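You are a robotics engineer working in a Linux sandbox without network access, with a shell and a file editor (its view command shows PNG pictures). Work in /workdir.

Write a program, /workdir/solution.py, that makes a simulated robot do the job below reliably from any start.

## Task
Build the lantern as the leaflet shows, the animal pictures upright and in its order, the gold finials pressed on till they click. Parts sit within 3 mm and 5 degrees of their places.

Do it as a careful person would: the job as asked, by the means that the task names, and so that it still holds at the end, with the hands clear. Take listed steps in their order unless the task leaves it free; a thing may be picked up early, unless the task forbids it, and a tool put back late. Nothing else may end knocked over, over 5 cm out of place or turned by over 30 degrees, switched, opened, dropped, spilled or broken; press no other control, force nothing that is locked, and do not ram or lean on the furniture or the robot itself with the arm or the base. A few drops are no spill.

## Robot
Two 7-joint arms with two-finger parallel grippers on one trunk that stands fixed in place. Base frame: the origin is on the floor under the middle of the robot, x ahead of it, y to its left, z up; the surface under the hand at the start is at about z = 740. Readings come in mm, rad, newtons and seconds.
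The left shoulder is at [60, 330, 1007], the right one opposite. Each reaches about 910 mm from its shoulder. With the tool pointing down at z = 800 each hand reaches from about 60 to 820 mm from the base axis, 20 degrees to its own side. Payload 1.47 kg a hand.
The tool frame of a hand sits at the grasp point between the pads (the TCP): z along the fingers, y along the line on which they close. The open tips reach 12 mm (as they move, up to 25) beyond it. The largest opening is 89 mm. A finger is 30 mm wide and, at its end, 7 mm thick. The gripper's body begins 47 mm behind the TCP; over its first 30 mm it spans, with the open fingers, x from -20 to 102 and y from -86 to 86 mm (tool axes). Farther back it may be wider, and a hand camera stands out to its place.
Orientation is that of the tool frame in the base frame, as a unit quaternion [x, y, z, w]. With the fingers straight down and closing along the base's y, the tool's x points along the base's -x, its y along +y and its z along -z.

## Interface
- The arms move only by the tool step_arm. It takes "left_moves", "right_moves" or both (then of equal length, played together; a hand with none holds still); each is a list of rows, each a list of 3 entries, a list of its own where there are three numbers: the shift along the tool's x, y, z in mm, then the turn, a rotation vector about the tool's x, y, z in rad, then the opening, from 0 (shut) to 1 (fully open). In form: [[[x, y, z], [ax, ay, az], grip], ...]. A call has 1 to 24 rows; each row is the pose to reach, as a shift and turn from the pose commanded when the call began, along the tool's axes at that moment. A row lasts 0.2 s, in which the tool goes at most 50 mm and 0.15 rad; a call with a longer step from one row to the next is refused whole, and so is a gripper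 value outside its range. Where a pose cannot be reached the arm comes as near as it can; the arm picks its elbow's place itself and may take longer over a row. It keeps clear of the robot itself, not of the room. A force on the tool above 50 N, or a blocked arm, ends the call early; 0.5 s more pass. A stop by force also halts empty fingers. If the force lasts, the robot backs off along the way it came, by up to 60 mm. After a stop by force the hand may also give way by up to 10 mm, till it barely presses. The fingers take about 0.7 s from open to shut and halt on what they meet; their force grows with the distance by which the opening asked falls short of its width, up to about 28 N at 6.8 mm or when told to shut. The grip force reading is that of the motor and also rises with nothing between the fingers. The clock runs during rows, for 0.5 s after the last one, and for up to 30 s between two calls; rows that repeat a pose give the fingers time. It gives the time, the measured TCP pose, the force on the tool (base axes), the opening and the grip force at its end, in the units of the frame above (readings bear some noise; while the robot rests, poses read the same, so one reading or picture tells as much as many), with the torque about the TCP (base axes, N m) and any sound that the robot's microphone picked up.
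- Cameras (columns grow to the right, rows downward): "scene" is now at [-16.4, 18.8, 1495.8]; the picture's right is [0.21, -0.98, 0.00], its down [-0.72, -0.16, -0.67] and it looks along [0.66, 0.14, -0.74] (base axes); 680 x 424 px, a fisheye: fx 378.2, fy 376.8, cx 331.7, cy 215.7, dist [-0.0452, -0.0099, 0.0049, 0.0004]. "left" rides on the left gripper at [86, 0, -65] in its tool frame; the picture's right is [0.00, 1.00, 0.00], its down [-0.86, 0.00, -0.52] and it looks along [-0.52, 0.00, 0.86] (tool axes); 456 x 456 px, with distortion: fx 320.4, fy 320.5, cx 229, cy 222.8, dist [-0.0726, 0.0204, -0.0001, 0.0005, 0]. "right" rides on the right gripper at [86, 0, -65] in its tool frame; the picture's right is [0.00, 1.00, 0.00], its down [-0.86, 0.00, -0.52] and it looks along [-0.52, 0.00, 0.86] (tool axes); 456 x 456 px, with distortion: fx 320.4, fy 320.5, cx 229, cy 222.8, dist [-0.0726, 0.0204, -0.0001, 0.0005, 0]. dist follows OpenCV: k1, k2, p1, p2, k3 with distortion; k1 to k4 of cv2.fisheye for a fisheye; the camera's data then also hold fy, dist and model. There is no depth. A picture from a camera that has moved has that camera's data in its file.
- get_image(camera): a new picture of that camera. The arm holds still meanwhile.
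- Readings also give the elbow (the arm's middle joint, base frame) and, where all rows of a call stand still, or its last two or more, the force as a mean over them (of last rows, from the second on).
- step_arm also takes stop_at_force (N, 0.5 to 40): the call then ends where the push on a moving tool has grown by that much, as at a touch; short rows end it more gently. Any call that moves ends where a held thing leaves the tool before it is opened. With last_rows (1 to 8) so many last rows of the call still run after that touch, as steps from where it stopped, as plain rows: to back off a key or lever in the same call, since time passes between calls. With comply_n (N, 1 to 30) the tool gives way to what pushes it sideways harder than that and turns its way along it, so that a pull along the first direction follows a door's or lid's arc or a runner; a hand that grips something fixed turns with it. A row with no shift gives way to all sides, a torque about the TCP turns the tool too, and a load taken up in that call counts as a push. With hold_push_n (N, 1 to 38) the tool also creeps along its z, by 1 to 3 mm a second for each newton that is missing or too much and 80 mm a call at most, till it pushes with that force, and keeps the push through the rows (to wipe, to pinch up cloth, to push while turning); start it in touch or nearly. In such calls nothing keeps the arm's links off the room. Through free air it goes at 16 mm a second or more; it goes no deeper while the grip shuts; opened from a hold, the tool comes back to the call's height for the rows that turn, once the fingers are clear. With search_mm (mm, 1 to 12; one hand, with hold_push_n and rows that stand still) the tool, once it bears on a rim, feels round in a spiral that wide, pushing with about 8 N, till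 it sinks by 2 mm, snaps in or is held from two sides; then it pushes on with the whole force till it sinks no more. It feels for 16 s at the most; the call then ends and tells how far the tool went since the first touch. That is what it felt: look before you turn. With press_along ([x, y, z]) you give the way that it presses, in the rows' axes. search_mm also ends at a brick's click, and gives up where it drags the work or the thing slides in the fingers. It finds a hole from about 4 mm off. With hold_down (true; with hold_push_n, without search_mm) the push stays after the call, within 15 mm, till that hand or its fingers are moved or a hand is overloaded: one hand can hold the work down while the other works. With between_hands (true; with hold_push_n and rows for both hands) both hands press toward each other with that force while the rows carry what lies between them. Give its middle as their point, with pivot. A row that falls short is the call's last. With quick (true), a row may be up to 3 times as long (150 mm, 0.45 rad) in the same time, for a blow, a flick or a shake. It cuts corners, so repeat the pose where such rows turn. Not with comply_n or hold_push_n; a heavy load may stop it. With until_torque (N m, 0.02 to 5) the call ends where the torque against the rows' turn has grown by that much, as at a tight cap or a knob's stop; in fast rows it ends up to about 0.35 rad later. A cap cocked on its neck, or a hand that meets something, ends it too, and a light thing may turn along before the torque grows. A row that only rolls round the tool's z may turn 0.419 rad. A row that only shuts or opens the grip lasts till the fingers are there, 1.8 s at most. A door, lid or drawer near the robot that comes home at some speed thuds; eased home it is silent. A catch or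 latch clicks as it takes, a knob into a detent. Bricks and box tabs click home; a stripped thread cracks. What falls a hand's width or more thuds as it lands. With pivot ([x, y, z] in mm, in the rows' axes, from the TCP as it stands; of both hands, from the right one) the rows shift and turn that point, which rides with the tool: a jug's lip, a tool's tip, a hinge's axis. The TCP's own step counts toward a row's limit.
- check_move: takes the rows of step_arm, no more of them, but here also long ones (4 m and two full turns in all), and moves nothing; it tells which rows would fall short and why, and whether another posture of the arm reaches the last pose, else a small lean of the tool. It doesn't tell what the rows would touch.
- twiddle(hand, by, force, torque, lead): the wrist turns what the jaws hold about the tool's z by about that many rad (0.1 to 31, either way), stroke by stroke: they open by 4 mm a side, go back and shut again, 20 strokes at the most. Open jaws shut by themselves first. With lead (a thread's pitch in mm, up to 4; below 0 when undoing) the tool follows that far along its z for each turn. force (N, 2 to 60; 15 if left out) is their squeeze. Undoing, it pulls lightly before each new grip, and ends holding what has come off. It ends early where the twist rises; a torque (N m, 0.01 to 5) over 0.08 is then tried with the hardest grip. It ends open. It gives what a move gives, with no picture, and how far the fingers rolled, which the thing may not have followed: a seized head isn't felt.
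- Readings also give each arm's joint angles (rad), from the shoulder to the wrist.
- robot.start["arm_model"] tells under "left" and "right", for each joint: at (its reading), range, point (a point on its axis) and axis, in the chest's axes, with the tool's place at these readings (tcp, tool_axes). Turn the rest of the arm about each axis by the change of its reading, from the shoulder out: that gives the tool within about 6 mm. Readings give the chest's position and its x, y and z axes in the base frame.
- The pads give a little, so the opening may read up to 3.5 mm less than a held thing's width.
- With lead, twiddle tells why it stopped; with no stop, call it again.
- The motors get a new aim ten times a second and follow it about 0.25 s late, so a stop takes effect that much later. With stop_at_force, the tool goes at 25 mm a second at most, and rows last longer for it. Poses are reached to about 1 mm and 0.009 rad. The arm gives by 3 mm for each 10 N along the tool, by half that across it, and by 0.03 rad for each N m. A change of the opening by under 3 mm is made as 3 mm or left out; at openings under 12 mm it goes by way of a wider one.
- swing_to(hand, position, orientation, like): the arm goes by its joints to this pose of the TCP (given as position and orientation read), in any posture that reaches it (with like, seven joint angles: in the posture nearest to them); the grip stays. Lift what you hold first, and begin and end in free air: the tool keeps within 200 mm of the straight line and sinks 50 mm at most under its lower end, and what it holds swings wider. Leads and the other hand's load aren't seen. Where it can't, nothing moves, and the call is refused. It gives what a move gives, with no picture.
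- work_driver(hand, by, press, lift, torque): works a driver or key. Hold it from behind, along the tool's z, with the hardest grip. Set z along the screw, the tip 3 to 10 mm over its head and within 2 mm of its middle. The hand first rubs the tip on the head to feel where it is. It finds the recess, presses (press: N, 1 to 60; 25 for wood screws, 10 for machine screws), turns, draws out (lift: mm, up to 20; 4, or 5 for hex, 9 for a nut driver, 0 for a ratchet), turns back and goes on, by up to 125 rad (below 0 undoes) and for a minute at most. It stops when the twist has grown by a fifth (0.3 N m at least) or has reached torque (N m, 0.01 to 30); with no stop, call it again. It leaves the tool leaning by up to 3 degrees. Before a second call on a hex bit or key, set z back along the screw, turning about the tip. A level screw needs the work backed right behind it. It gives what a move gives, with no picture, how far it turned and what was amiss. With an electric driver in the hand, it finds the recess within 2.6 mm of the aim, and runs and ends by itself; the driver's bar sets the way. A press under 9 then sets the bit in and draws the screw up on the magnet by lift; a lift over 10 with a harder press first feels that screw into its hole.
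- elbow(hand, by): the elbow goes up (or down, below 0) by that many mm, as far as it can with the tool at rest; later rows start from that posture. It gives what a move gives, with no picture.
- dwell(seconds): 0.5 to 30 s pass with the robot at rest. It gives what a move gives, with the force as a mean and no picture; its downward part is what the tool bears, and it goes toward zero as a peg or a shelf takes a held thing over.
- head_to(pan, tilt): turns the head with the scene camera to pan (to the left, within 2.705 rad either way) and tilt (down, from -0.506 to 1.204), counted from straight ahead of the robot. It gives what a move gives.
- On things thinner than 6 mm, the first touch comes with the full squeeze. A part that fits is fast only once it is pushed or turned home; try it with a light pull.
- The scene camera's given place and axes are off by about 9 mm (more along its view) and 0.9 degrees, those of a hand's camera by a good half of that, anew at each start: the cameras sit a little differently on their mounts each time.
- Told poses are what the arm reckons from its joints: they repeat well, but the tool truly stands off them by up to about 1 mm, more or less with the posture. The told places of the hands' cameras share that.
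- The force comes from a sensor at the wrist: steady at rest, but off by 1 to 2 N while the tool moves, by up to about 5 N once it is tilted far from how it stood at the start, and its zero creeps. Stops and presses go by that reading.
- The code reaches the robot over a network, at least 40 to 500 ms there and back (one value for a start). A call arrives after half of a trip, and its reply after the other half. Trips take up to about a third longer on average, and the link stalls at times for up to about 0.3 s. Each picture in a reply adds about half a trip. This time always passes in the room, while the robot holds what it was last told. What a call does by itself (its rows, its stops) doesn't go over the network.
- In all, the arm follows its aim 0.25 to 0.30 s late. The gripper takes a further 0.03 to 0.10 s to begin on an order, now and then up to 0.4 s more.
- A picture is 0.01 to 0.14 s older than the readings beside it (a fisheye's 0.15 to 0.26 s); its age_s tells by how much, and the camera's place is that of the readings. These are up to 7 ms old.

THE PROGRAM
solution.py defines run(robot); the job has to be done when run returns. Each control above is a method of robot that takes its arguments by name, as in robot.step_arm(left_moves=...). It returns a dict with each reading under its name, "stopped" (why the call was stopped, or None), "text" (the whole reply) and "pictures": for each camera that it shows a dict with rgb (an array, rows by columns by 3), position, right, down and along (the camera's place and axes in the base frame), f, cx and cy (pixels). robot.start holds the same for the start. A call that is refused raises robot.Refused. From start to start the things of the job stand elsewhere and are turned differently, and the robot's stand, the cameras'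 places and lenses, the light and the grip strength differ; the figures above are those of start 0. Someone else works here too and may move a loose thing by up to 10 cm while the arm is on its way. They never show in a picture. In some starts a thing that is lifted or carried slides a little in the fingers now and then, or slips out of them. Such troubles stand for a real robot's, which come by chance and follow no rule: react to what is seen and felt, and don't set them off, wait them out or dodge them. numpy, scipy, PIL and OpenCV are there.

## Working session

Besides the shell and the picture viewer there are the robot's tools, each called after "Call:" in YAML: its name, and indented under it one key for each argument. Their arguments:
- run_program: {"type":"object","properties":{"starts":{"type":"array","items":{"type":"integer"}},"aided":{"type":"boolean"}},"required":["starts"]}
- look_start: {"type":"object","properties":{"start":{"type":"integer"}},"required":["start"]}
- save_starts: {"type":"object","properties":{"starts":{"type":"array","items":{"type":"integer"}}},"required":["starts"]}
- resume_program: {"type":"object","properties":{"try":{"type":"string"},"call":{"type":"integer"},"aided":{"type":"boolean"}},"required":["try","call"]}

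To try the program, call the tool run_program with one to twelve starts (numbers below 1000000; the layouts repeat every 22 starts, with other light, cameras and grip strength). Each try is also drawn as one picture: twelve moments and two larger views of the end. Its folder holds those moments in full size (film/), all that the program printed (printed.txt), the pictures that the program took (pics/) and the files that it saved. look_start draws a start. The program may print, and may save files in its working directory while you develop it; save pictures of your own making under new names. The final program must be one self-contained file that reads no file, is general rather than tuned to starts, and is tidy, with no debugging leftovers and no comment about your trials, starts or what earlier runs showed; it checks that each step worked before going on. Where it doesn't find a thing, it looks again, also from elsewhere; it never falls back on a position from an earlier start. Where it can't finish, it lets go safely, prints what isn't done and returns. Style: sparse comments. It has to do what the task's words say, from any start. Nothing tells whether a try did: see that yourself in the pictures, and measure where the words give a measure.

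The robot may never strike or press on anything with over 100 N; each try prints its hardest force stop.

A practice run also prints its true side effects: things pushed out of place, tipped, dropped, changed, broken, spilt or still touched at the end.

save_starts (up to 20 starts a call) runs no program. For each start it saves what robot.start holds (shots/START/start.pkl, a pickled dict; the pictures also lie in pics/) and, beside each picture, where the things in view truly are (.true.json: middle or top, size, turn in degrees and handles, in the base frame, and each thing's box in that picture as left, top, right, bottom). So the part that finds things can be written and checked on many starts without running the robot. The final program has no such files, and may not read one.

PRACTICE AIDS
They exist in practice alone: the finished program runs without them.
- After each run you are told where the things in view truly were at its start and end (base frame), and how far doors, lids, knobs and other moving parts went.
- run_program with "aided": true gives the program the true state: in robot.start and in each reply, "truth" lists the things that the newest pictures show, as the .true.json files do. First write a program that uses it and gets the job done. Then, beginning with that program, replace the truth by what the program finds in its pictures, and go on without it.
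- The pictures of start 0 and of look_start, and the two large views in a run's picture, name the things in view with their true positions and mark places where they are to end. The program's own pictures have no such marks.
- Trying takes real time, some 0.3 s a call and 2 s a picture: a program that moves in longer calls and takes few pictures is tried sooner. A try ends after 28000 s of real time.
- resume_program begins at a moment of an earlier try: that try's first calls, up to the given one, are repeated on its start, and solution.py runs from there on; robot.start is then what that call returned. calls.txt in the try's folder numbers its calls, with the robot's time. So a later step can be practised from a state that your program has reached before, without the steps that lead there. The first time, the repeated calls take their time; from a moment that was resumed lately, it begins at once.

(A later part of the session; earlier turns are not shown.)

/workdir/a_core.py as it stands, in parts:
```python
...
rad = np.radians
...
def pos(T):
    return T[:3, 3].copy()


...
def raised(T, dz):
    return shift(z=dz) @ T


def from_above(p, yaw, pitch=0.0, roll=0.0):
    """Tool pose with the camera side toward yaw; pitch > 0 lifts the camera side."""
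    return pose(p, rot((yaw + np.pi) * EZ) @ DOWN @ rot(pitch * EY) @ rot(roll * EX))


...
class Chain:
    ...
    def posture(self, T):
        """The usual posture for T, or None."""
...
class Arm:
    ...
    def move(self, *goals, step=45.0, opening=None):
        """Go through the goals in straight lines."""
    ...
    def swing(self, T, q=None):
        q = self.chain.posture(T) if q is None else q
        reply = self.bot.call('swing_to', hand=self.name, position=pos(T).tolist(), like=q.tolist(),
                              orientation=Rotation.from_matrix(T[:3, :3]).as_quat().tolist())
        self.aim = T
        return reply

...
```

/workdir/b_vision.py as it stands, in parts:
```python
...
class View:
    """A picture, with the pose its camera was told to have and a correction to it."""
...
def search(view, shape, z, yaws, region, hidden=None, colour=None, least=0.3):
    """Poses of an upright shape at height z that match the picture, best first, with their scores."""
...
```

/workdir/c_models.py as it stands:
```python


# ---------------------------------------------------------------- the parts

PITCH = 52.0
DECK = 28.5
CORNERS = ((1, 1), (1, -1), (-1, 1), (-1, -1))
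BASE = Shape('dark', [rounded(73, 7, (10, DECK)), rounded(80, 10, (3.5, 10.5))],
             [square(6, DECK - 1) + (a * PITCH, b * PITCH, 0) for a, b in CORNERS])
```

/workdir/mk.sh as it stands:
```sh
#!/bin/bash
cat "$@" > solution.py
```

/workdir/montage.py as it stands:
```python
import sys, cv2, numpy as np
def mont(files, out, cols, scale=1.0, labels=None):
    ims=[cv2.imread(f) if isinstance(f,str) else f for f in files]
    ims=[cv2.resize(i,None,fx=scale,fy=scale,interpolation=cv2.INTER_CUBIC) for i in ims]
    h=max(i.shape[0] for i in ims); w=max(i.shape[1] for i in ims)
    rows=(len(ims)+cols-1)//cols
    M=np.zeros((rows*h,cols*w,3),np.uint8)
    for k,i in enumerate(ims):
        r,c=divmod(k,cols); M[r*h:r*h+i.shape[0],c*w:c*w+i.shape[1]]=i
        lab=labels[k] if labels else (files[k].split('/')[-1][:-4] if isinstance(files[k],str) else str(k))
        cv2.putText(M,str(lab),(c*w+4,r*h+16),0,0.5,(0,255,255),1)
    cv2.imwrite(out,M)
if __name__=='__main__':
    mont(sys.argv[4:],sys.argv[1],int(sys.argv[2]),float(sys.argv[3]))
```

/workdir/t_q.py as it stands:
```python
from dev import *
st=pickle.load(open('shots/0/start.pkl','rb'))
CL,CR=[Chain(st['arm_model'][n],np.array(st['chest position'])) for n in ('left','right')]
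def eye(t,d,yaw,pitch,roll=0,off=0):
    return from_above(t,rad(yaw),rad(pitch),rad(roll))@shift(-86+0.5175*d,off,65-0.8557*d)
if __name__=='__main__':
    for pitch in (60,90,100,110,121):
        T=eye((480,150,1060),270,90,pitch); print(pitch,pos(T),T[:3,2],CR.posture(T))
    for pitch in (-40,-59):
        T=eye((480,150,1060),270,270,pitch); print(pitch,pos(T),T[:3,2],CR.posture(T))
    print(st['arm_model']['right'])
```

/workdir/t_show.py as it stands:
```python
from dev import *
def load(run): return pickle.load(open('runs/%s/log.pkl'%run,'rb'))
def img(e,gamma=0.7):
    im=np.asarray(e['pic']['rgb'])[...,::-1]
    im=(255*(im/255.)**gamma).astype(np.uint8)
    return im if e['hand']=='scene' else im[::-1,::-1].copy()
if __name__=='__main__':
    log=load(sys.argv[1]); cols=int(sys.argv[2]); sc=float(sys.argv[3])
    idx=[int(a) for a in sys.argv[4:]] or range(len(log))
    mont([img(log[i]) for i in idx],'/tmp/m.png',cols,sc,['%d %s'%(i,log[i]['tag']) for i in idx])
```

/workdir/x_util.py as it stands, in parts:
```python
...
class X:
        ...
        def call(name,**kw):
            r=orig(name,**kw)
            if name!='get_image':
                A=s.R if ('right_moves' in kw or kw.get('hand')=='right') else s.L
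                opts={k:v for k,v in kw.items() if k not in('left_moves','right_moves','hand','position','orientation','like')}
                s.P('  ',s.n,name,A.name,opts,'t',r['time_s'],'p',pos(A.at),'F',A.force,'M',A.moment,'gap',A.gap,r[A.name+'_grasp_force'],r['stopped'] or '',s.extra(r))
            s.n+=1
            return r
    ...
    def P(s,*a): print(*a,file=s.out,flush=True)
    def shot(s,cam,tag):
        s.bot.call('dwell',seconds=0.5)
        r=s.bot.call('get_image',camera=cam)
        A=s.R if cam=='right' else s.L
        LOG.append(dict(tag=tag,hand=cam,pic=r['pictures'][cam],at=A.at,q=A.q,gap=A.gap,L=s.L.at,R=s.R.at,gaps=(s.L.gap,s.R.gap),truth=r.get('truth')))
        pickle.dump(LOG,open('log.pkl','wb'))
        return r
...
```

View /tmp/m.png

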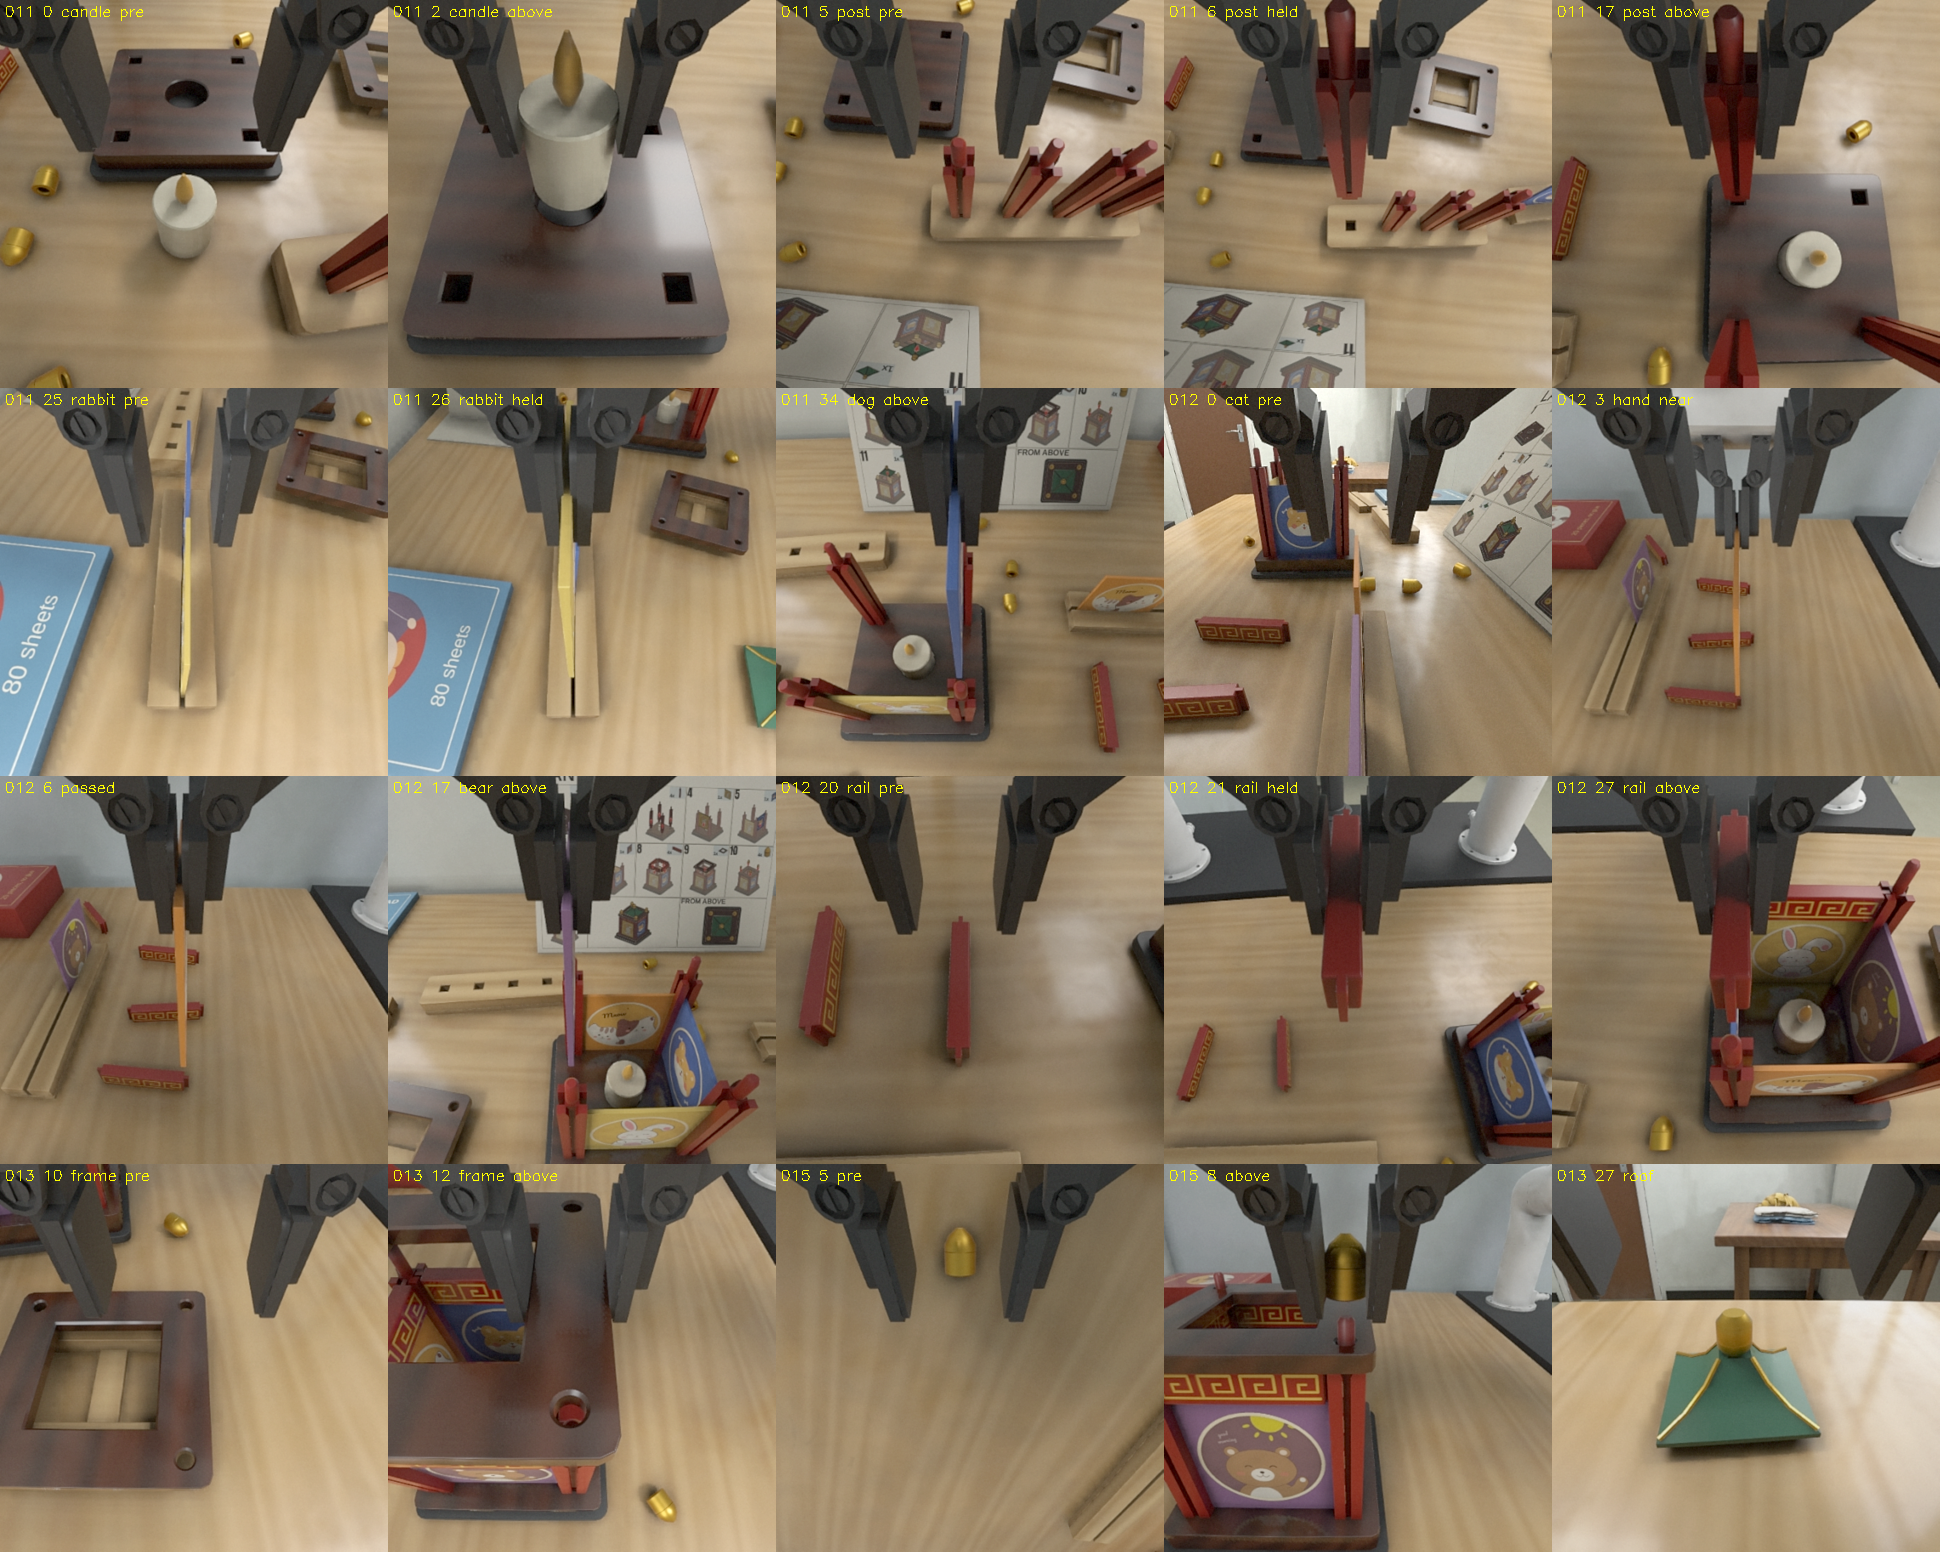

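```bash
cd /workdir
python3 - <<'E'
from dev import *
for s in range(0,22,1):
    st=pickle.load(open('shots/%d/start.pkl'%s,'rb'))
    print(s,st['left_position'],st['right_position'],st['chest position'],np.round(st['left_orientation'],2),np.round(st['right_orientation'],2),st['pictures']['scene']['position'],st.get('head pan, tilt'))
print(st.keys()); print(st['pictures']['left'].keys())
E
cat t_base.py; cat t_col.py
```

```text
0 [398.8, 234.7, 1094.3] [456.0, -80.1, 1033.6] [-0.0, -0.2, 1007.0] [0. 1. 0. 0.] [0. 1. 0. 0.] [ -16.4   18.8 1495.8] [0.216, 0.833]
1 [438.4, 151.5, 1045.9] [495.1, -297.2, 987.2] [-0.0, 0.0, 1006.8] [ 0.  1. -0.  0.] [ 0.  1. -0.  0.] [ -46.    23.1 1468.2] [0.391, 1.201]
2 [407.3, 219.3, 1062.2] [447.3, -118.9, 1022.4] [-0.0, 0.2, 1007.0] [0. 1. 0. 0.] [0. 1. 0. 0.] [ -28.3   17.9 1479.5] [0.237, 1.019]
3 [422.1, 189.4, 1052.6] [598.4, -281.2, 992.0] [0.1, -0.1, 1007.1] [0. 1. 0. 0.] [0. 1. 0. 0.] [ -31.8   29.8 1472.9] [0.401, 1.047]
4 [375.2, 271.0, 1081.7] [451.6, -102.8, 1013.2] [-0.1, 0.2, 1007.0] [ 0.  1. -0. -0.] [ 0.  1.  0. -0.] [ -24.3   26.4 1488.3] [0.326, 0.922]
5 [452.6, 96.8, 1044.7] [472.8, -295.5, 1039.0] [-0.0, -0.1, 1007.0] [0. 1. 0. 0.] [0. 1. 0. 0.] [ -14.4   -7.7 1496.1] [-0.087, 0.829]
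6 [491.5, 257.4, 996.9] [379.9, -95.9, 1088.4] [-0.0, -0.0, 1007.1] [-0.  1.  0.  0.] [0. 1. 0. 0.] [ -33.    35.9 1483.2] [0.48, 0.984]
7 [421.3, 192.1, 1020.0] [435.8, -157.3, 1038.9] [-0.1, 0.0, 1007.0] [0. 1. 0. 0.] [ 0.  1. -0.  0.] [ -20.9   51.8 1511. ] [0.567, 0.668]
8 [372.6, 119.2, 1075.0] [416.2, -202.2, 1030.3] [-0.0, 0.1, 1007.0] [0. 1. 0. 0.] [0. 1. 0. 0.] [ -28.4    0.6 1479.1] [0.007, 1.04]
9 [452.8, 665.0, 991.4] [433.3, -161.7, 1024.5] [0.1, -0.2, 1007.0] [0. 1. 0. 0.] [ 0.  1.  0. -0.] [ -25.7    0.5 1481.6] [0.007, 1.004]
10 [392.7, 244.2, 1072.4] [385.7, -68.1, 1054.0] [0.0, -0.1, 1007.0] [0. 1. 0. 0.] [0. 1. 0. 0.] [ -23.4    4.4 1484.3] [0.056, 0.97]
11 [422.0, 189.6, 1081.6] [416.5, -202.1, 1029.0] [0.1, -0.1, 1006.8] [0. 1. 0. 0.] [0. 1. 0. 0.] [ -27.5   -2.3 1480. ] [-0.031, 1.026]
12 [461.0, 218.3, 1042.8] [445.6, -124.0, 1054.0] [0.1, -0.0, 1007.1] [0. 1. 0. 0.] [0. 1. 0. 0.] [ -29.9   17.2 1479.6] [0.236, 1.031]
13 [411.5, 211.7, 1094.3] [385.5, -69.0, 1076.9] [0.1, -0.1, 1007.0] [0. 1. 0. 0.] [0. 1. 0. 0.] [ -11.    26.4 1508. ] [0.283, 0.698]
14 [462.1, 653.3, 1007.9] [390.6, -248.4, 1071.6] [0.0, 0.0, 1007.0] [0. 1. 0. 0.] [0. 1. 0. 0.] [ -11.8   32.8 1510.6] [0.349, 0.672]
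15 [440.7, 140.3, 1006.6] [415.6, -203.0, 1085.6] [-0.0, -0.1, 1006.9] [0. 1. 0. 0.] [0. 1. 0. 0.] [ -17.9   17.9 1493.3] [0.211, 0.86]
16 [367.8, 134.9, 1086.4] [557.7, -312.1, 1028.6] [-0.1, -0.0, 1007.0] [ 0.  1. -0.  0.] [0. 1. 0. 0.] [  -9.6   28.5 1512. ] [0.298, 0.656]
17 [456.8, 76.7, 1041.7] [390.6, -247.9, 1053.3] [-0.0, 0.2, 1007.1] [0. 1. 0. 0.] [0. 1. 0. 0.] [ -28.7   13.4 1479.9] [0.182, 1.028]
18 [482.2, 127.0, 1044.3] [420.7, -192.5, 1043.1] [-0.0, 0.1, 1007.0] [0. 1. 0. 0.] [0. 1. 0. 0.] [ -13.     4.9 1498. ] [0.056, 0.808]
19 [443.1, 133.1, 1019.4] [464.5, -274.0, 1032.6] [0.1, 0.1, 1007.0] [0. 1. 0. 0.] [0. 1. 0. 0.] [ -38.2    2.3 1470.6] [0.037, 1.161]
20 [438.8, 147.0, 1019.2] [431.3, -167.5, 1009.1] [0.0, 0.1, 1006.8] [0. 1. 0. 0.] [0. 1. 0. 0.] [ -12.7   34.9 1510.4] [0.374, 0.674]
21 [428.4, 267.2, 1009.3] [453.5, -91.3, 1002.2] [0.1, 0.0, 1007.1] [-0.  1. -0.  0.] [0. 1. 0. 0.] [ -26.5   -5.2 1481.2] [-0.068, 1.012]
dict_keys(['stopped', 'text', 'time_s', 'left_position', 'left_orientation', 'left_force', 'left_moment', 'left_finger_gap', 'left_grasp_force', 'left_joint angles', 'left_elbow', 'right_position', 'right_orientation', 'right_force', 'right_moment', 'right_finger_gap', 'right_grasp_force', 'right_joint angles', 'right_elbow', 'chest position', 'chest axes', 'head pan, tilt', 'pictures', 'arm_model'])
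dict_keys(['position', 'right', 'down', 'along', 'f', 'cx', 'cy', 'fy', 'dist', 'model', 'age_s', 'rgb'])
from dev import *
log=[l for l in pickle.load(open('runs/008_start0/log.pkl','rb')) if l['hand']=='left']
p0=vec(74,8,30,80,10,10,52,6.5,20.5)
def base_shape(p):
    return Shape('dark',[rounded(p[0],p[1],(p[5],p[2])),rounded(p[3],p[4],(0,p[5]))],
        [square(p[7],p[2]-1)+(a*p[6],b*p[6],0) for a in(-1,1) for b in (-1,1)])
MOUNT=pose((86,0,-65.2),Rotation.from_euler('zyx',[90,-31.15,0],degrees=True).as_matrix())
for mode in ('told','tool'):
    V=[View(l['pic']) for l in log]
    for v,l in zip(V,log):
        if mode=='tool': v.told=l['at']@MOUNT
        v.blind[290:,:100]=1; v.blind[290:,340:]=1
    def scene(x):
        B=level(vec(538,208,740)+x[6:9],x[9]); S=base_shape(p0+x[10:])
        return [(v,inv(v.told@nudge(x))@B,S,v.blind) for v in V]
    f=Fit(scene,[5,5,5,.01,.01,.01,5,5,3,.05]+[3]*9,(20,15,10,7,5,3,2,2,2))
    print(mode,f.x[:3],np.degrees(f.x[3:6]),f.x[6:9],np.degrees(f.x[9]),p0+f.x[10:],f.score,np.median(abs(f.residual))); print(f.spread)
    for t in scene(f.x):
        g=Fit(lambda x:[(t[0],t[1]@nudge(x),t[2],t[3])],[3,3,3,1e-6,1e-6,.02],(3,2,2)); print('  ',g.x[:3],np.degrees(g.x[5]).round(2),round(g.score,2),end='')
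    print()
    if mode=='told': mont([draw(*t,zoom=2) for t in scene(f.x)[3:9:2]],'pics/m1.png',3)
from dev import *
def feats(rgb):
    r,g,b=np.moveaxis(np.log(rgb+6),-1,0); return np.stack([r-g,g-b,(r+g+b)/3],-1)
ims=[]
for s,c in ((0,'scene'),(14,'scene'),(18,'scene'),(13,'left'),(4,'right'),(20,'right')):
    v=View(picfile(f'shots/{s}/pics/000_{c}.png'))
    rgb=cv2.GaussianBlur(v.rgb,(0,0),0.7)
    if c=='scene': rgb=rgb[100:424,90:590]
    else: rgb=np.pad(rgb[::-1,::-1][60:384],((0,0),(0,44),(0,0)))
    F=feats(rgb)
    a=np.clip((F[...,0]+0.3)/1.3,0,1)*255; b=np.clip((F[...,1]+0.3)/1.7,0,1)*255
    ims+=[rgb[...,::-1].astype(np.uint8),cv2.applyColorMap(a.astype(np.uint8),cv2.COLORMAP_TURBO),cv2.applyColorMap(b.astype(np.uint8),cv2.COLORMAP_TURBO)]
mont(ims,'pics/m1.png',3,0.9)
```

```bash
cd /workdir && sed -i 's/^DECK = 28.5/DECK = 28.0/' c_models.py && cat > e8.py <<'E'
def run(robot):
    x=X(robot); L,R,P=x.L,x.R,x.P
    L.move(raised(L.aim,1100-L.aim[2,3]))
    R.move(raised(R.aim,1100-R.aim[2,3]))
    def sw(A,T):
        try: A.swing(T); return True
        except Exception as e: P('REFUSED',A.name,pos(T),str(e)[:200]); return False
    RP=from_above((300,-350,1100),0); LP=from_above((260,540,1100),rad(45))
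    sw(R,RP); sw(L,LP)
    x.bot.call('head_to',pan=0.15,tilt=0.85)
    r=x.shot('scene','scene'); v=View(r['pictures']['scene'])
    f=search(v,BASE,740,[0],lambda p:(p[:,0]>380)&(p[:,0]<750)&(p[:,1]>-100)&(p[:,1]<330))
    P(f[:2]); B=pos(f[0][1])+(0,0,28)
    def top(px,py,yaw): return x.eye((px,py,740),450,yaw,31)
    for p in ((420,600,40),(680,560,20),(720,230,0),(420,200,0)):
        if sw(L,top(*p)): x.shot('left','top')
    for d,yaw,pitch in ((260,0,31),(250,100,10),(250,-100,10),(330,0,5)):
        if sw(L,x.eye(B,d,yaw,pitch)): x.shot('left','base')
    if sw(L,from_above((B[0]+10,B[1]+40,1090),rad(-20),rad(65))): x.shot('left','leaflet')
    sw(L,top(420,300,0)); sw(L,LP)
    for p in ((430,-220,0),(700,-200,0)):
        if sw(R,top(*p)): x.shot('right','top')
    for d,yaw,pitch,roll in ((280,45,50,0),(270,-45,25,-20),(270,120,25,20)):
        T=x.eye(B,d,yaw,pitch,roll)
        if R.chain.posture(T) is None: P('NOIK',d,yaw); continue
        if sw(R,T): x.shot('right','base')
    sw(R,top(430,-220,0)); sw(R,RP)
E
python3 - <<'E'
from t_q import *
for B in ((525,45,768),(600,210,768),(540,200,768)):
  for d,yaw,pitch,roll in ((280,45,50,0),(270,-45,25,-20),(270,-45,25,20),(270,120,25,20),(270,120,25,-20)):
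    T=eye(B,d,yaw,pitch,roll); print(B,yaw,roll,pos(T),T[:3,2],CR.posture(T))
  for d,yaw,pitch in ((260,0,31),(250,100,10),(250,-100,10),(330,0,5)):
    T=eye(B,d,yaw,pitch); print('L',pos(T),CL.posture(T) is not None)
for p in ((420,600,40),(680,560,20),(720,230,0),(420,200,0)):
    T=eye((p[0],p[1],740),450,p[2],31); print(pos(T),CL.posture(T))
for p in ((430,-220,0),(700,-200,0)):
    T=eye((p[0],p[1],740),450,p[2],31); print(pos(T),CR.posture(T))
print(CL.posture(from_above((550,200,1090),rad(-20),rad(65))))
E
```

```text
(525, 45, 768) 45 0 [457.2  -22.8  925.35] [ 0.54  0.54 -0.64] [ 1.    0.01 -0.54  2.67 -0.61 -0.45  0.35]
(525, 45, 768) -45 -20 [552.96  97.35 932.11] [ 0.04 -0.52 -0.85] None
(525, 45, 768) -45 20 [472.65  17.04 932.11] [ 0.52 -0.04 -0.85] [ 0.88  0.08 -0.08  2.18 -0.73  0.64  2.06]
(525, 45, 768) 120 20 [582.8   58.46 932.11] [-0.49  0.17 -0.85] None
(525, 45, 768) 120 -20 [484.44   1.67 932.11] [ 0.1   0.51 -0.85] [ 0.51  0.07  0.06  2.2   0.73  0.6  -2.01]
L [485.51  45.   927.99] True
L [522.07  61.6  922.19] True
L [522.07  28.4  922.19] True
L [590.51  45.   991.94] True
(600, 210, 768) 45 0 [532.2  142.2  925.35] [ 0.54  0.54 -0.64] [ 0.79  0.41 -0.    2.1  -0.   -0.24  0.  ]
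(600, 210, 768) -45 -20 [627.96 262.35 932.11] [ 0.04 -0.52 -0.85] None
(600, 210, 768) -45 20 [547.65 182.04 932.11] [ 0.52 -0.04 -0.85] [ 1.    0.65 -0.1   1.37 -0.52  0.88  1.92]
(600, 210, 768) 120 20 [657.8  223.46 932.11] [-0.49  0.17 -0.85] None
(600, 210, 768) 120 -20 [559.44 166.67 932.11] [ 0.1   0.51 -0.85] [ 0.62  0.56  0.12  1.55  0.46  0.65 -1.63]
L [560.51 210.   927.99] True
L [597.07 226.6  922.19] True
L [597.07 193.4  922.19] True
L [665.51 210.   991.94] True
(540, 200, 768) 45 0 [472.2  132.2  925.35] [ 0.54  0.54 -0.64] [ 1.17  0.3  -0.35  2.29 -0.09 -0.3   0.19]
(540, 200, 768) -45 -20 [567.96 252.35 932.11] [ 0.04 -0.52 -0.85] None
(540, 200, 768) -45 20 [487.65 172.04 932.11] [ 0.52 -0.04 -0.85] [ 1.08  0.5  -0.11  1.6  -0.58  0.85  2.04]
(540, 200, 768) 120 20 [597.8  213.46 932.11] [-0.49  0.17 -0.85] None
(540, 200, 768) 120 -20 [499.44 156.67 932.11] [ 0.1   0.51 -0.85] [ 0.66  0.39  0.13  1.81  0.51  0.54 -1.63]
L [500.51 200.   927.99] True
L [537.07 216.6  922.19] True
L [537.07 183.4  922.19] True
L [605.51 200.   991.94] True
[ 390.16  574.96 1090.  ] [-0.62 -0.64 -0.    2.46 -0.06  0.78  0.11]
[ 643.4   546.68 1090.  ] [-0.36  0.1   0.    1.79  0.01  0.72 -0.01]
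[ 681.05  230.   1090.  ] [ 0.2   0.12 -0.02  1.75 -0.14  0.74  0.26]
[ 381.05  200.   1090.  ] [ 0.56 -0.85 -0.02  2.55 -0.34  0.99  0.67]
[ 391.05 -220.   1090.  ] [ 0.47 -0.85 -0.02  2.56 -0.3   0.96  0.57]
[ 661.05 -200.   1090.  ] [ 0.27  0.08 -0.02  1.8  -0.18  0.74  0.35]
[ 0.75 -0.4  -0.41  2.66  0.29 -0.3  -0.42]
```

```bash
cd /workdir && sed -i 's/((280,45,50,0),(270,-45,25,-20),(270,120,25,20))/((280,45,35,0),(270,-45,25,20),(270,120,25,-20))/; s/rad(-20),rad(65)/rad(-25),rad(58)/; s/from_above((B\[0\]+10,B\[1\]+40,1090)/from_above((B[0]+50,B[1]+40,1090)/' e8.py && ./mk.sh a_core.py b_vision.py c_models.py x_util.py e8.py
```

```text
(no output)
```

Call:
run_program:
  starts: [220,221]
  aided: true

```text
start 220: the program ran to its end; ended at 80 s after 53 calls; force stops 0; side effects: none; picture: runs/018_start220/film.png
truly, at the start (base frame, mm): electric candle middle [666.0, 199.0, 778.0], turned 113.0 degrees; grooved post middle [693.0, 441.0, 828.0], turned -85.0 degrees; grooved post middle [698.0, 391.0, 828.0], turned -85.0 degrees; grooved post middle [702.0, 341.0, 828.0], turned -85.0 degrees; grooved post middle [707.0, 292.0, 828.0], turned -85.0 degrees; rabbit pane middle [625.0, 685.0, 794.0], turned -79.0 degrees; fret rail middle [475.0, -93.0, 751.0], turned 3.0 degrees; dog pane middle [648.0, 567.0, 794.0], turned -79.0 degrees; fret rail middle [477.0, -202.0, 751.0], turned 171.0 degrees; cat pane middle [605.0, -45.0, 794.0], turned -93.0 degrees; fret rail middle [617.0, -308.0, 751.0], turned 125.0 degrees; bear pane middle [599.0, -165.0, 794.0], turned -93.0 degrees; fret rail middle [493.0, -8.0, 751.0], turned 175.0 degrees; top frame middle [483.0, 436.0, 761.0], turned -99.0 degrees; lantern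 roof middle [396.0, 673.0, 770.0], turned 4.0 degrees; gold finial middle [413.0, 271.0, 749.0], turned -57.0 degrees
truly, at the end (base frame, mm): electric candle middle [666.0, 199.0, 778.0], turned 113.0 degrees; grooved post middle [693.0, 441.0, 828.0], turned -85.0 degrees; grooved post middle [698.0, 391.0, 828.0], turned -85.0 degrees; grooved post middle [702.0, 341.0, 828.0], turned -85.0 degrees; grooved post middle [707.0, 292.0, 828.0], turned -85.0 degrees; rabbit pane middle [625.0, 685.0, 794.0], turned -79.0 degrees; fret rail middle [475.0, -93.0, 751.0], turned 3.0 degrees; dog pane middle [648.0, 567.0, 794.0], turned -79.0 degrees; fret rail middle [477.0, -202.0, 751.0], turned 171.0 degrees; cat pane middle [605.0, -45.0, 794.0], turned -93.0 degrees; fret rail middle [617.0, -308.0, 751.0], turned 125.0 degrees; bear pane middle [599.0, -165.0, 794.0], turned -93.0 degrees; fret rail middle [493.0, -8.0, 751.0], turned 175.0 degrees; top frame middle [483.0, 436.0, 761.0], turned -99.0 degrees; lantern roof middle [396.0, 673.0, 770.0], turned 4.0 degrees; gold finial middle [413.0, 271.0, 749.0], turned -57.0 degrees

start 221: the program ran to its end; ended at 75 s after 53 calls; force stops 0; side effects: none; picture: runs/018_start221/film.png
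truly, at the start (base frame, mm): electric candle middle [552.0, -326.0, 778.0], turned 57.0 degrees; grooved post middle [727.0, 304.0, 828.0], turned -105.0 degrees; grooved post middle [714.0, 256.0, 828.0], turned -105.0 degrees; grooved post middle [700.0, 208.0, 828.0], turned -105.0 degrees; grooved post middle [687.0, 160.0, 828.0], turned -105.0 degrees; rabbit pane middle [640.0, 612.0, 794.0], turned -93.0 degrees; fret rail middle [464.0, -51.0, 751.0], turned -131.0 degrees; dog pane middle [634.0, 493.0, 794.0], turned -93.0 degrees; fret rail middle [580.0, -138.0, 751.0], turned -113.0 degrees; cat pane middle [667.0, -152.0, 794.0], turned -86.0 degrees; fret rail middle [751.0, -229.0, 751.0], turned -83.0 degrees; bear pane middle [675.0, -272.0, 794.0], turned -86.0 degrees; fret rail middle [722.0, 29.0, 751.0], turned 145.0 degrees; top frame middle [475.0, 315.0, 761.0], turned -125.0 degrees; lantern roof middle [542.0, 543.0, 770.0], turned -174.0 degrees; gold finial middle [369.0, -54.0, 749.0], turned 16.0 degrees
truly, at the end (base frame, mm): electric candle middle [552.0, -326.0, 778.0], turned 57.0 degrees; grooved post middle [727.0, 304.0, 828.0], turned -105.0 degrees; grooved post middle [714.0, 256.0, 828.0], turned -105.0 degrees; grooved post middle [700.0, 208.0, 828.0], turned -105.0 degrees; grooved post middle [687.0, 160.0, 828.0], turned -105.0 degrees; rabbit pane middle [640.0, 612.0, 794.0], turned -93.0 degrees; fret rail middle [464.0, -51.0, 751.0], turned -131.0 degrees; dog pane middle [634.0, 493.0, 794.0], turned -93.0 degrees; fret rail middle [580.0, -138.0, 751.0], turned -113.0 degrees; cat pane middle [667.0, -152.0, 794.0], turned -86.0 degrees; fret rail middle [751.0, -229.0, 751.0], turned -83.0 degrees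; bear pane middle [675.0, -272.0, 794.0], turned -86.0 degrees; fret rail middle [722.0, 29.0, 751.0], turned 145.0 degrees; top frame middle [475.0, 315.0, 761.0], turned -125.0 degrees; lantern roof middle [542.0, 543.0, 770.0], turned -174.0 degrees; gold finial middle [369.0, -54.0, 749.0], turned 16.0 degrees
```

```bash
cd /workdir && grep -E "REFUSED|NOIK" runs/018*/log.txt; python3 t_show.py 018_start221 5 0.8
```

```text
(no output)
```

View /tmp/m.png

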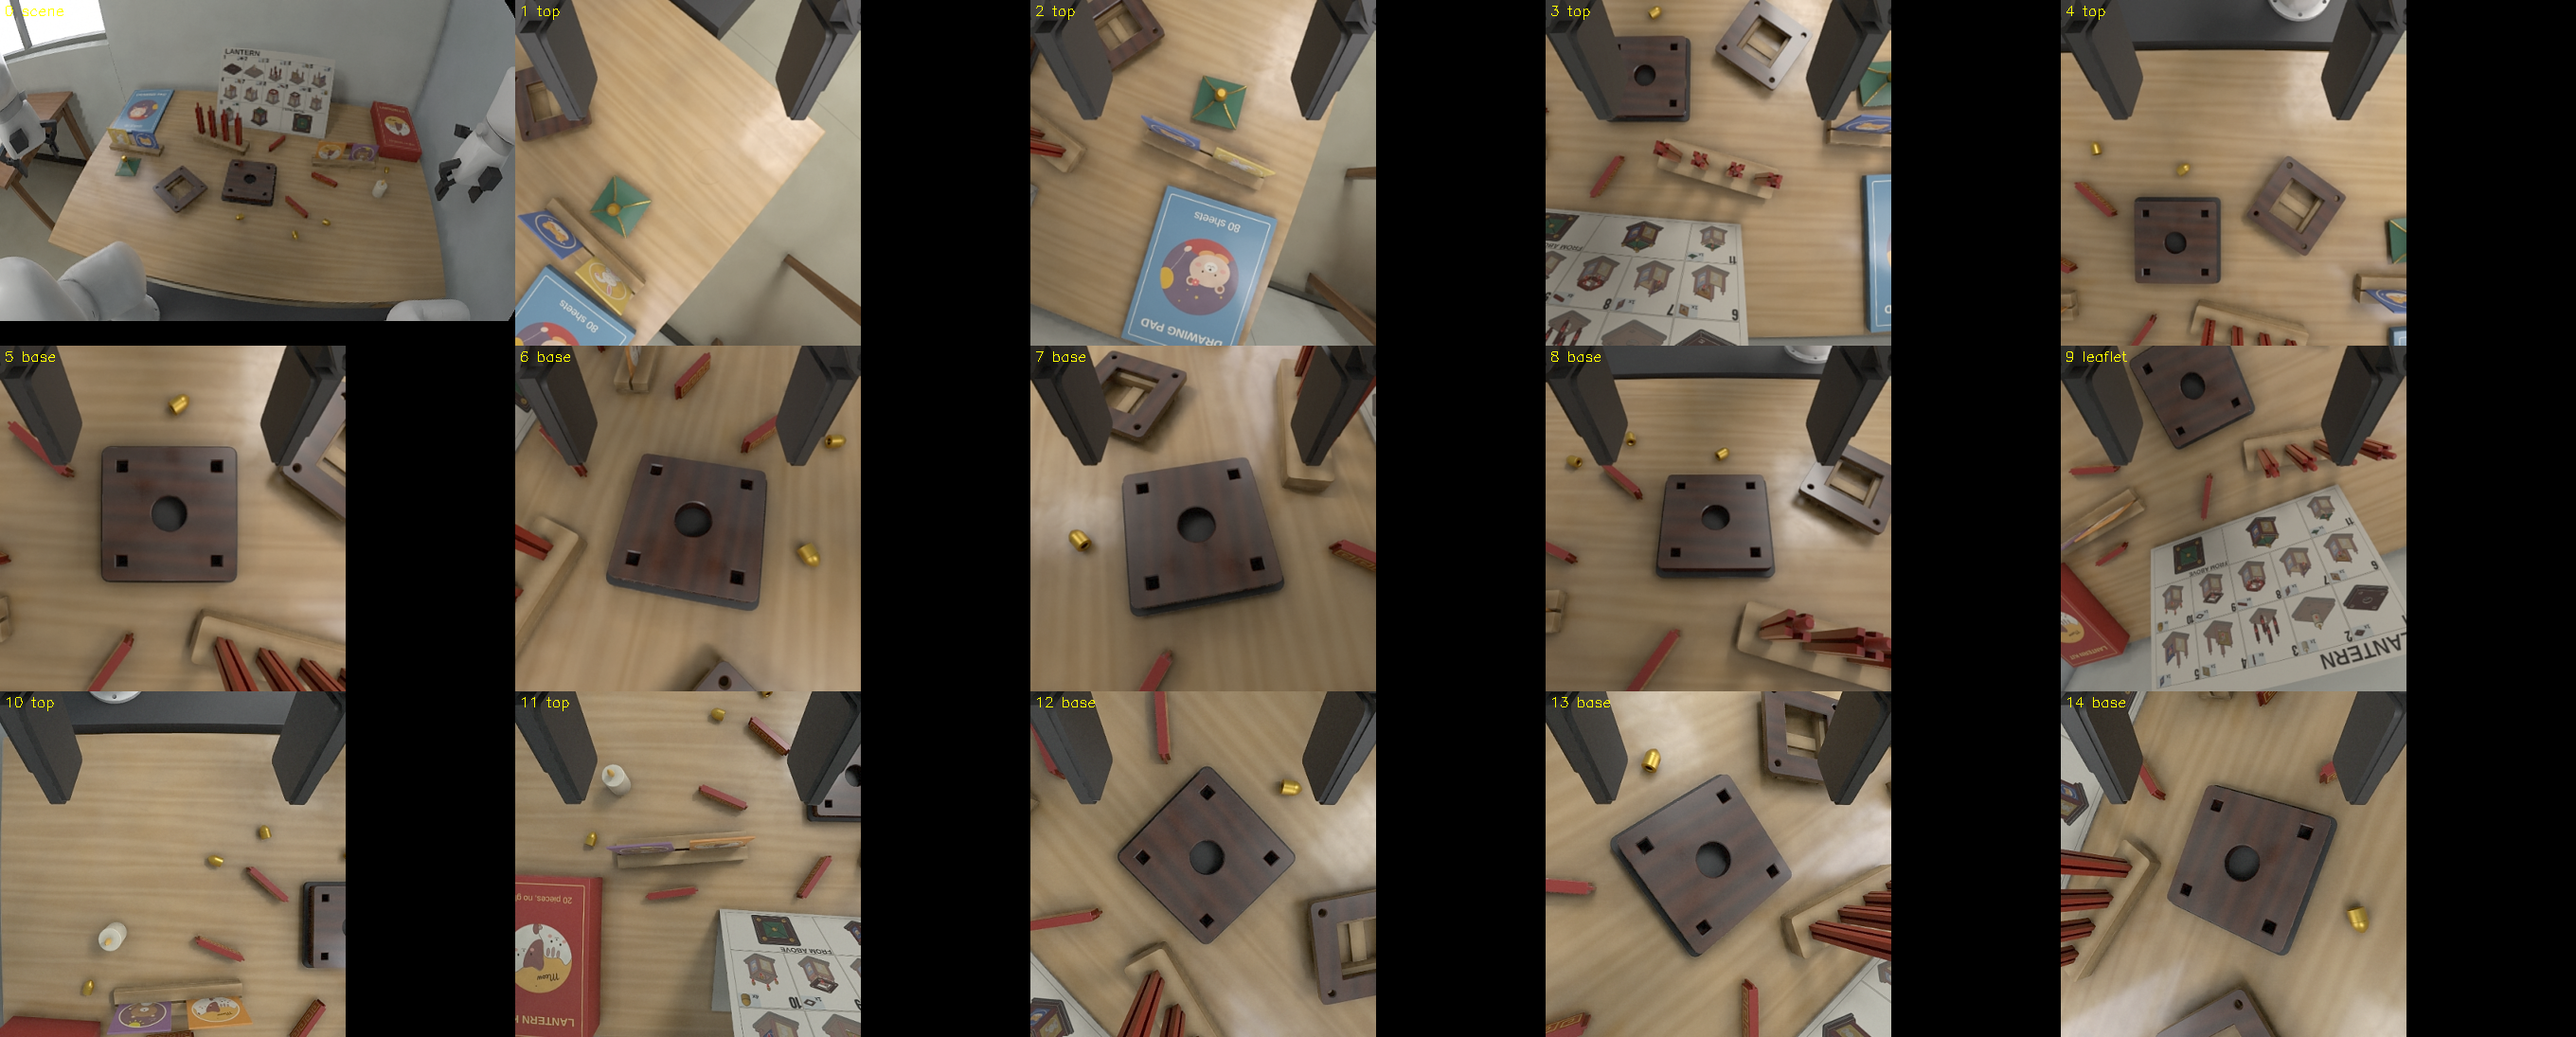

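```bash
cd /workdir && cat >> e8.py <<'E'
    x.bot.call('head_to',pan=0.0,tilt=-0.4); x.bot.call('get_image',camera='left'); x.bot.call('get_image',camera='right'); x.bot.call('get_image',camera='scene')
E
./mk.sh a_core.py b_vision.py c_models.py x_util.py e8.py
```

```text
(no output)
```

Call:
run_program:
  starts: [222,223]
  aided: true

```text
start 222: the program ran to its end; ended at 77 s after 57 calls; force stops 0; side effects: none; picture: runs/019_start222/film.png
truly, at the start (base frame, mm): electric candle middle [532.0, -170.0, 778.0], turned -104.0 degrees; grooved post middle [674.0, 440.0, 828.0], turned -76.0 degrees; grooved post middle [687.0, 392.0, 828.0], turned -76.0 degrees; grooved post middle [699.0, 343.0, 828.0], turned -76.0 degrees; grooved post middle [711.0, 295.0, 828.0], turned -76.0 degrees; rabbit pane middle [621.0, 714.0, 794.0], turned -77.0 degrees; fret rail middle [383.0, -38.0, 751.0], turned 113.0 degrees; dog pane middle [649.0, 597.0, 794.0], turned -77.0 degrees; fret rail middle [353.0, -155.0, 751.0], turned -93.0 degrees; cat pane middle [628.0, -46.0, 794.0], turned -78.0 degrees; fret rail middle [520.0, 14.0, 751.0], turned 178.0 degrees; bear pane middle [652.0, -164.0, 794.0], turned -78.0 degrees; fret rail middle [737.0, 72.0, 751.0], turned -86.0 degrees; top frame middle [548.0, 392.0, 761.0], turned -87.0 degrees; lantern roof middle [457.0, 577.0, 770.0], turned 60.0 degrees; gold finial middle [748.0, -111.0, 749.0], turned -165.0 degrees
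truly, at the end (base frame, mm): fret rail middle [353.0, -155.0, 751.0], turned -93.0 degrees; top frame middle [548.0, 392.0, 761.0], turned -87.0 degrees; lantern roof middle [457.0, 577.0, 770.0], turned 60.0 degrees

start 223: the program ran to its end; ended at 82 s after 57 calls; force stops 0; side effects: none; picture: runs/019_start223/film.png
truly, at the start (base frame, mm): electric candle middle [311.0, -202.0, 778.0], turned -8.0 degrees; grooved post middle [698.0, 324.0, 828.0], turned -90.0 degrees; grooved post middle [697.0, 274.0, 828.0], turned -90.0 degrees; grooved post middle [697.0, 224.0, 828.0], turned -90.0 degrees; grooved post middle [697.0, 174.0, 828.0], turned -90.0 degrees; rabbit pane middle [651.0, 586.0, 794.0], turned -103.0 degrees; fret rail middle [374.0, -22.0, 751.0], turned 80.0 degrees; dog pane middle [624.0, 469.0, 794.0], turned -103.0 degrees; fret rail middle [418.0, -210.0, 751.0], turned -98.0 degrees; cat pane middle [724.0, -166.0, 794.0], turned -86.0 degrees; fret rail middle [473.0, -47.0, 751.0], turned 38.0 degrees; bear pane middle [731.0, -286.0, 794.0], turned -86.0 degrees; fret rail middle [588.0, -76.0, 751.0], turned -84.0 degrees; top frame middle [477.0, 298.0, 761.0], turned -75.0 degrees; lantern roof middle [457.0, 465.0, 770.0], turned 166.0 degrees; gold finial middle [661.0, 109.0, 749.0], turned -121.0 degrees
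truly, at the end (base frame, mm): electric candle middle [311.0, -202.0, 778.0], turned -8.0 degrees; fret rail middle [418.0, -210.0, 751.0], turned -98.0 degrees; top frame middle [477.0, 298.0, 761.0], turned -75.0 degrees; lantern roof middle [457.0, 465.0, 770.0], turned 166.0 degrees; gold finial middle [405.0, -120.0, 749.0], turned -95.0 degrees
```

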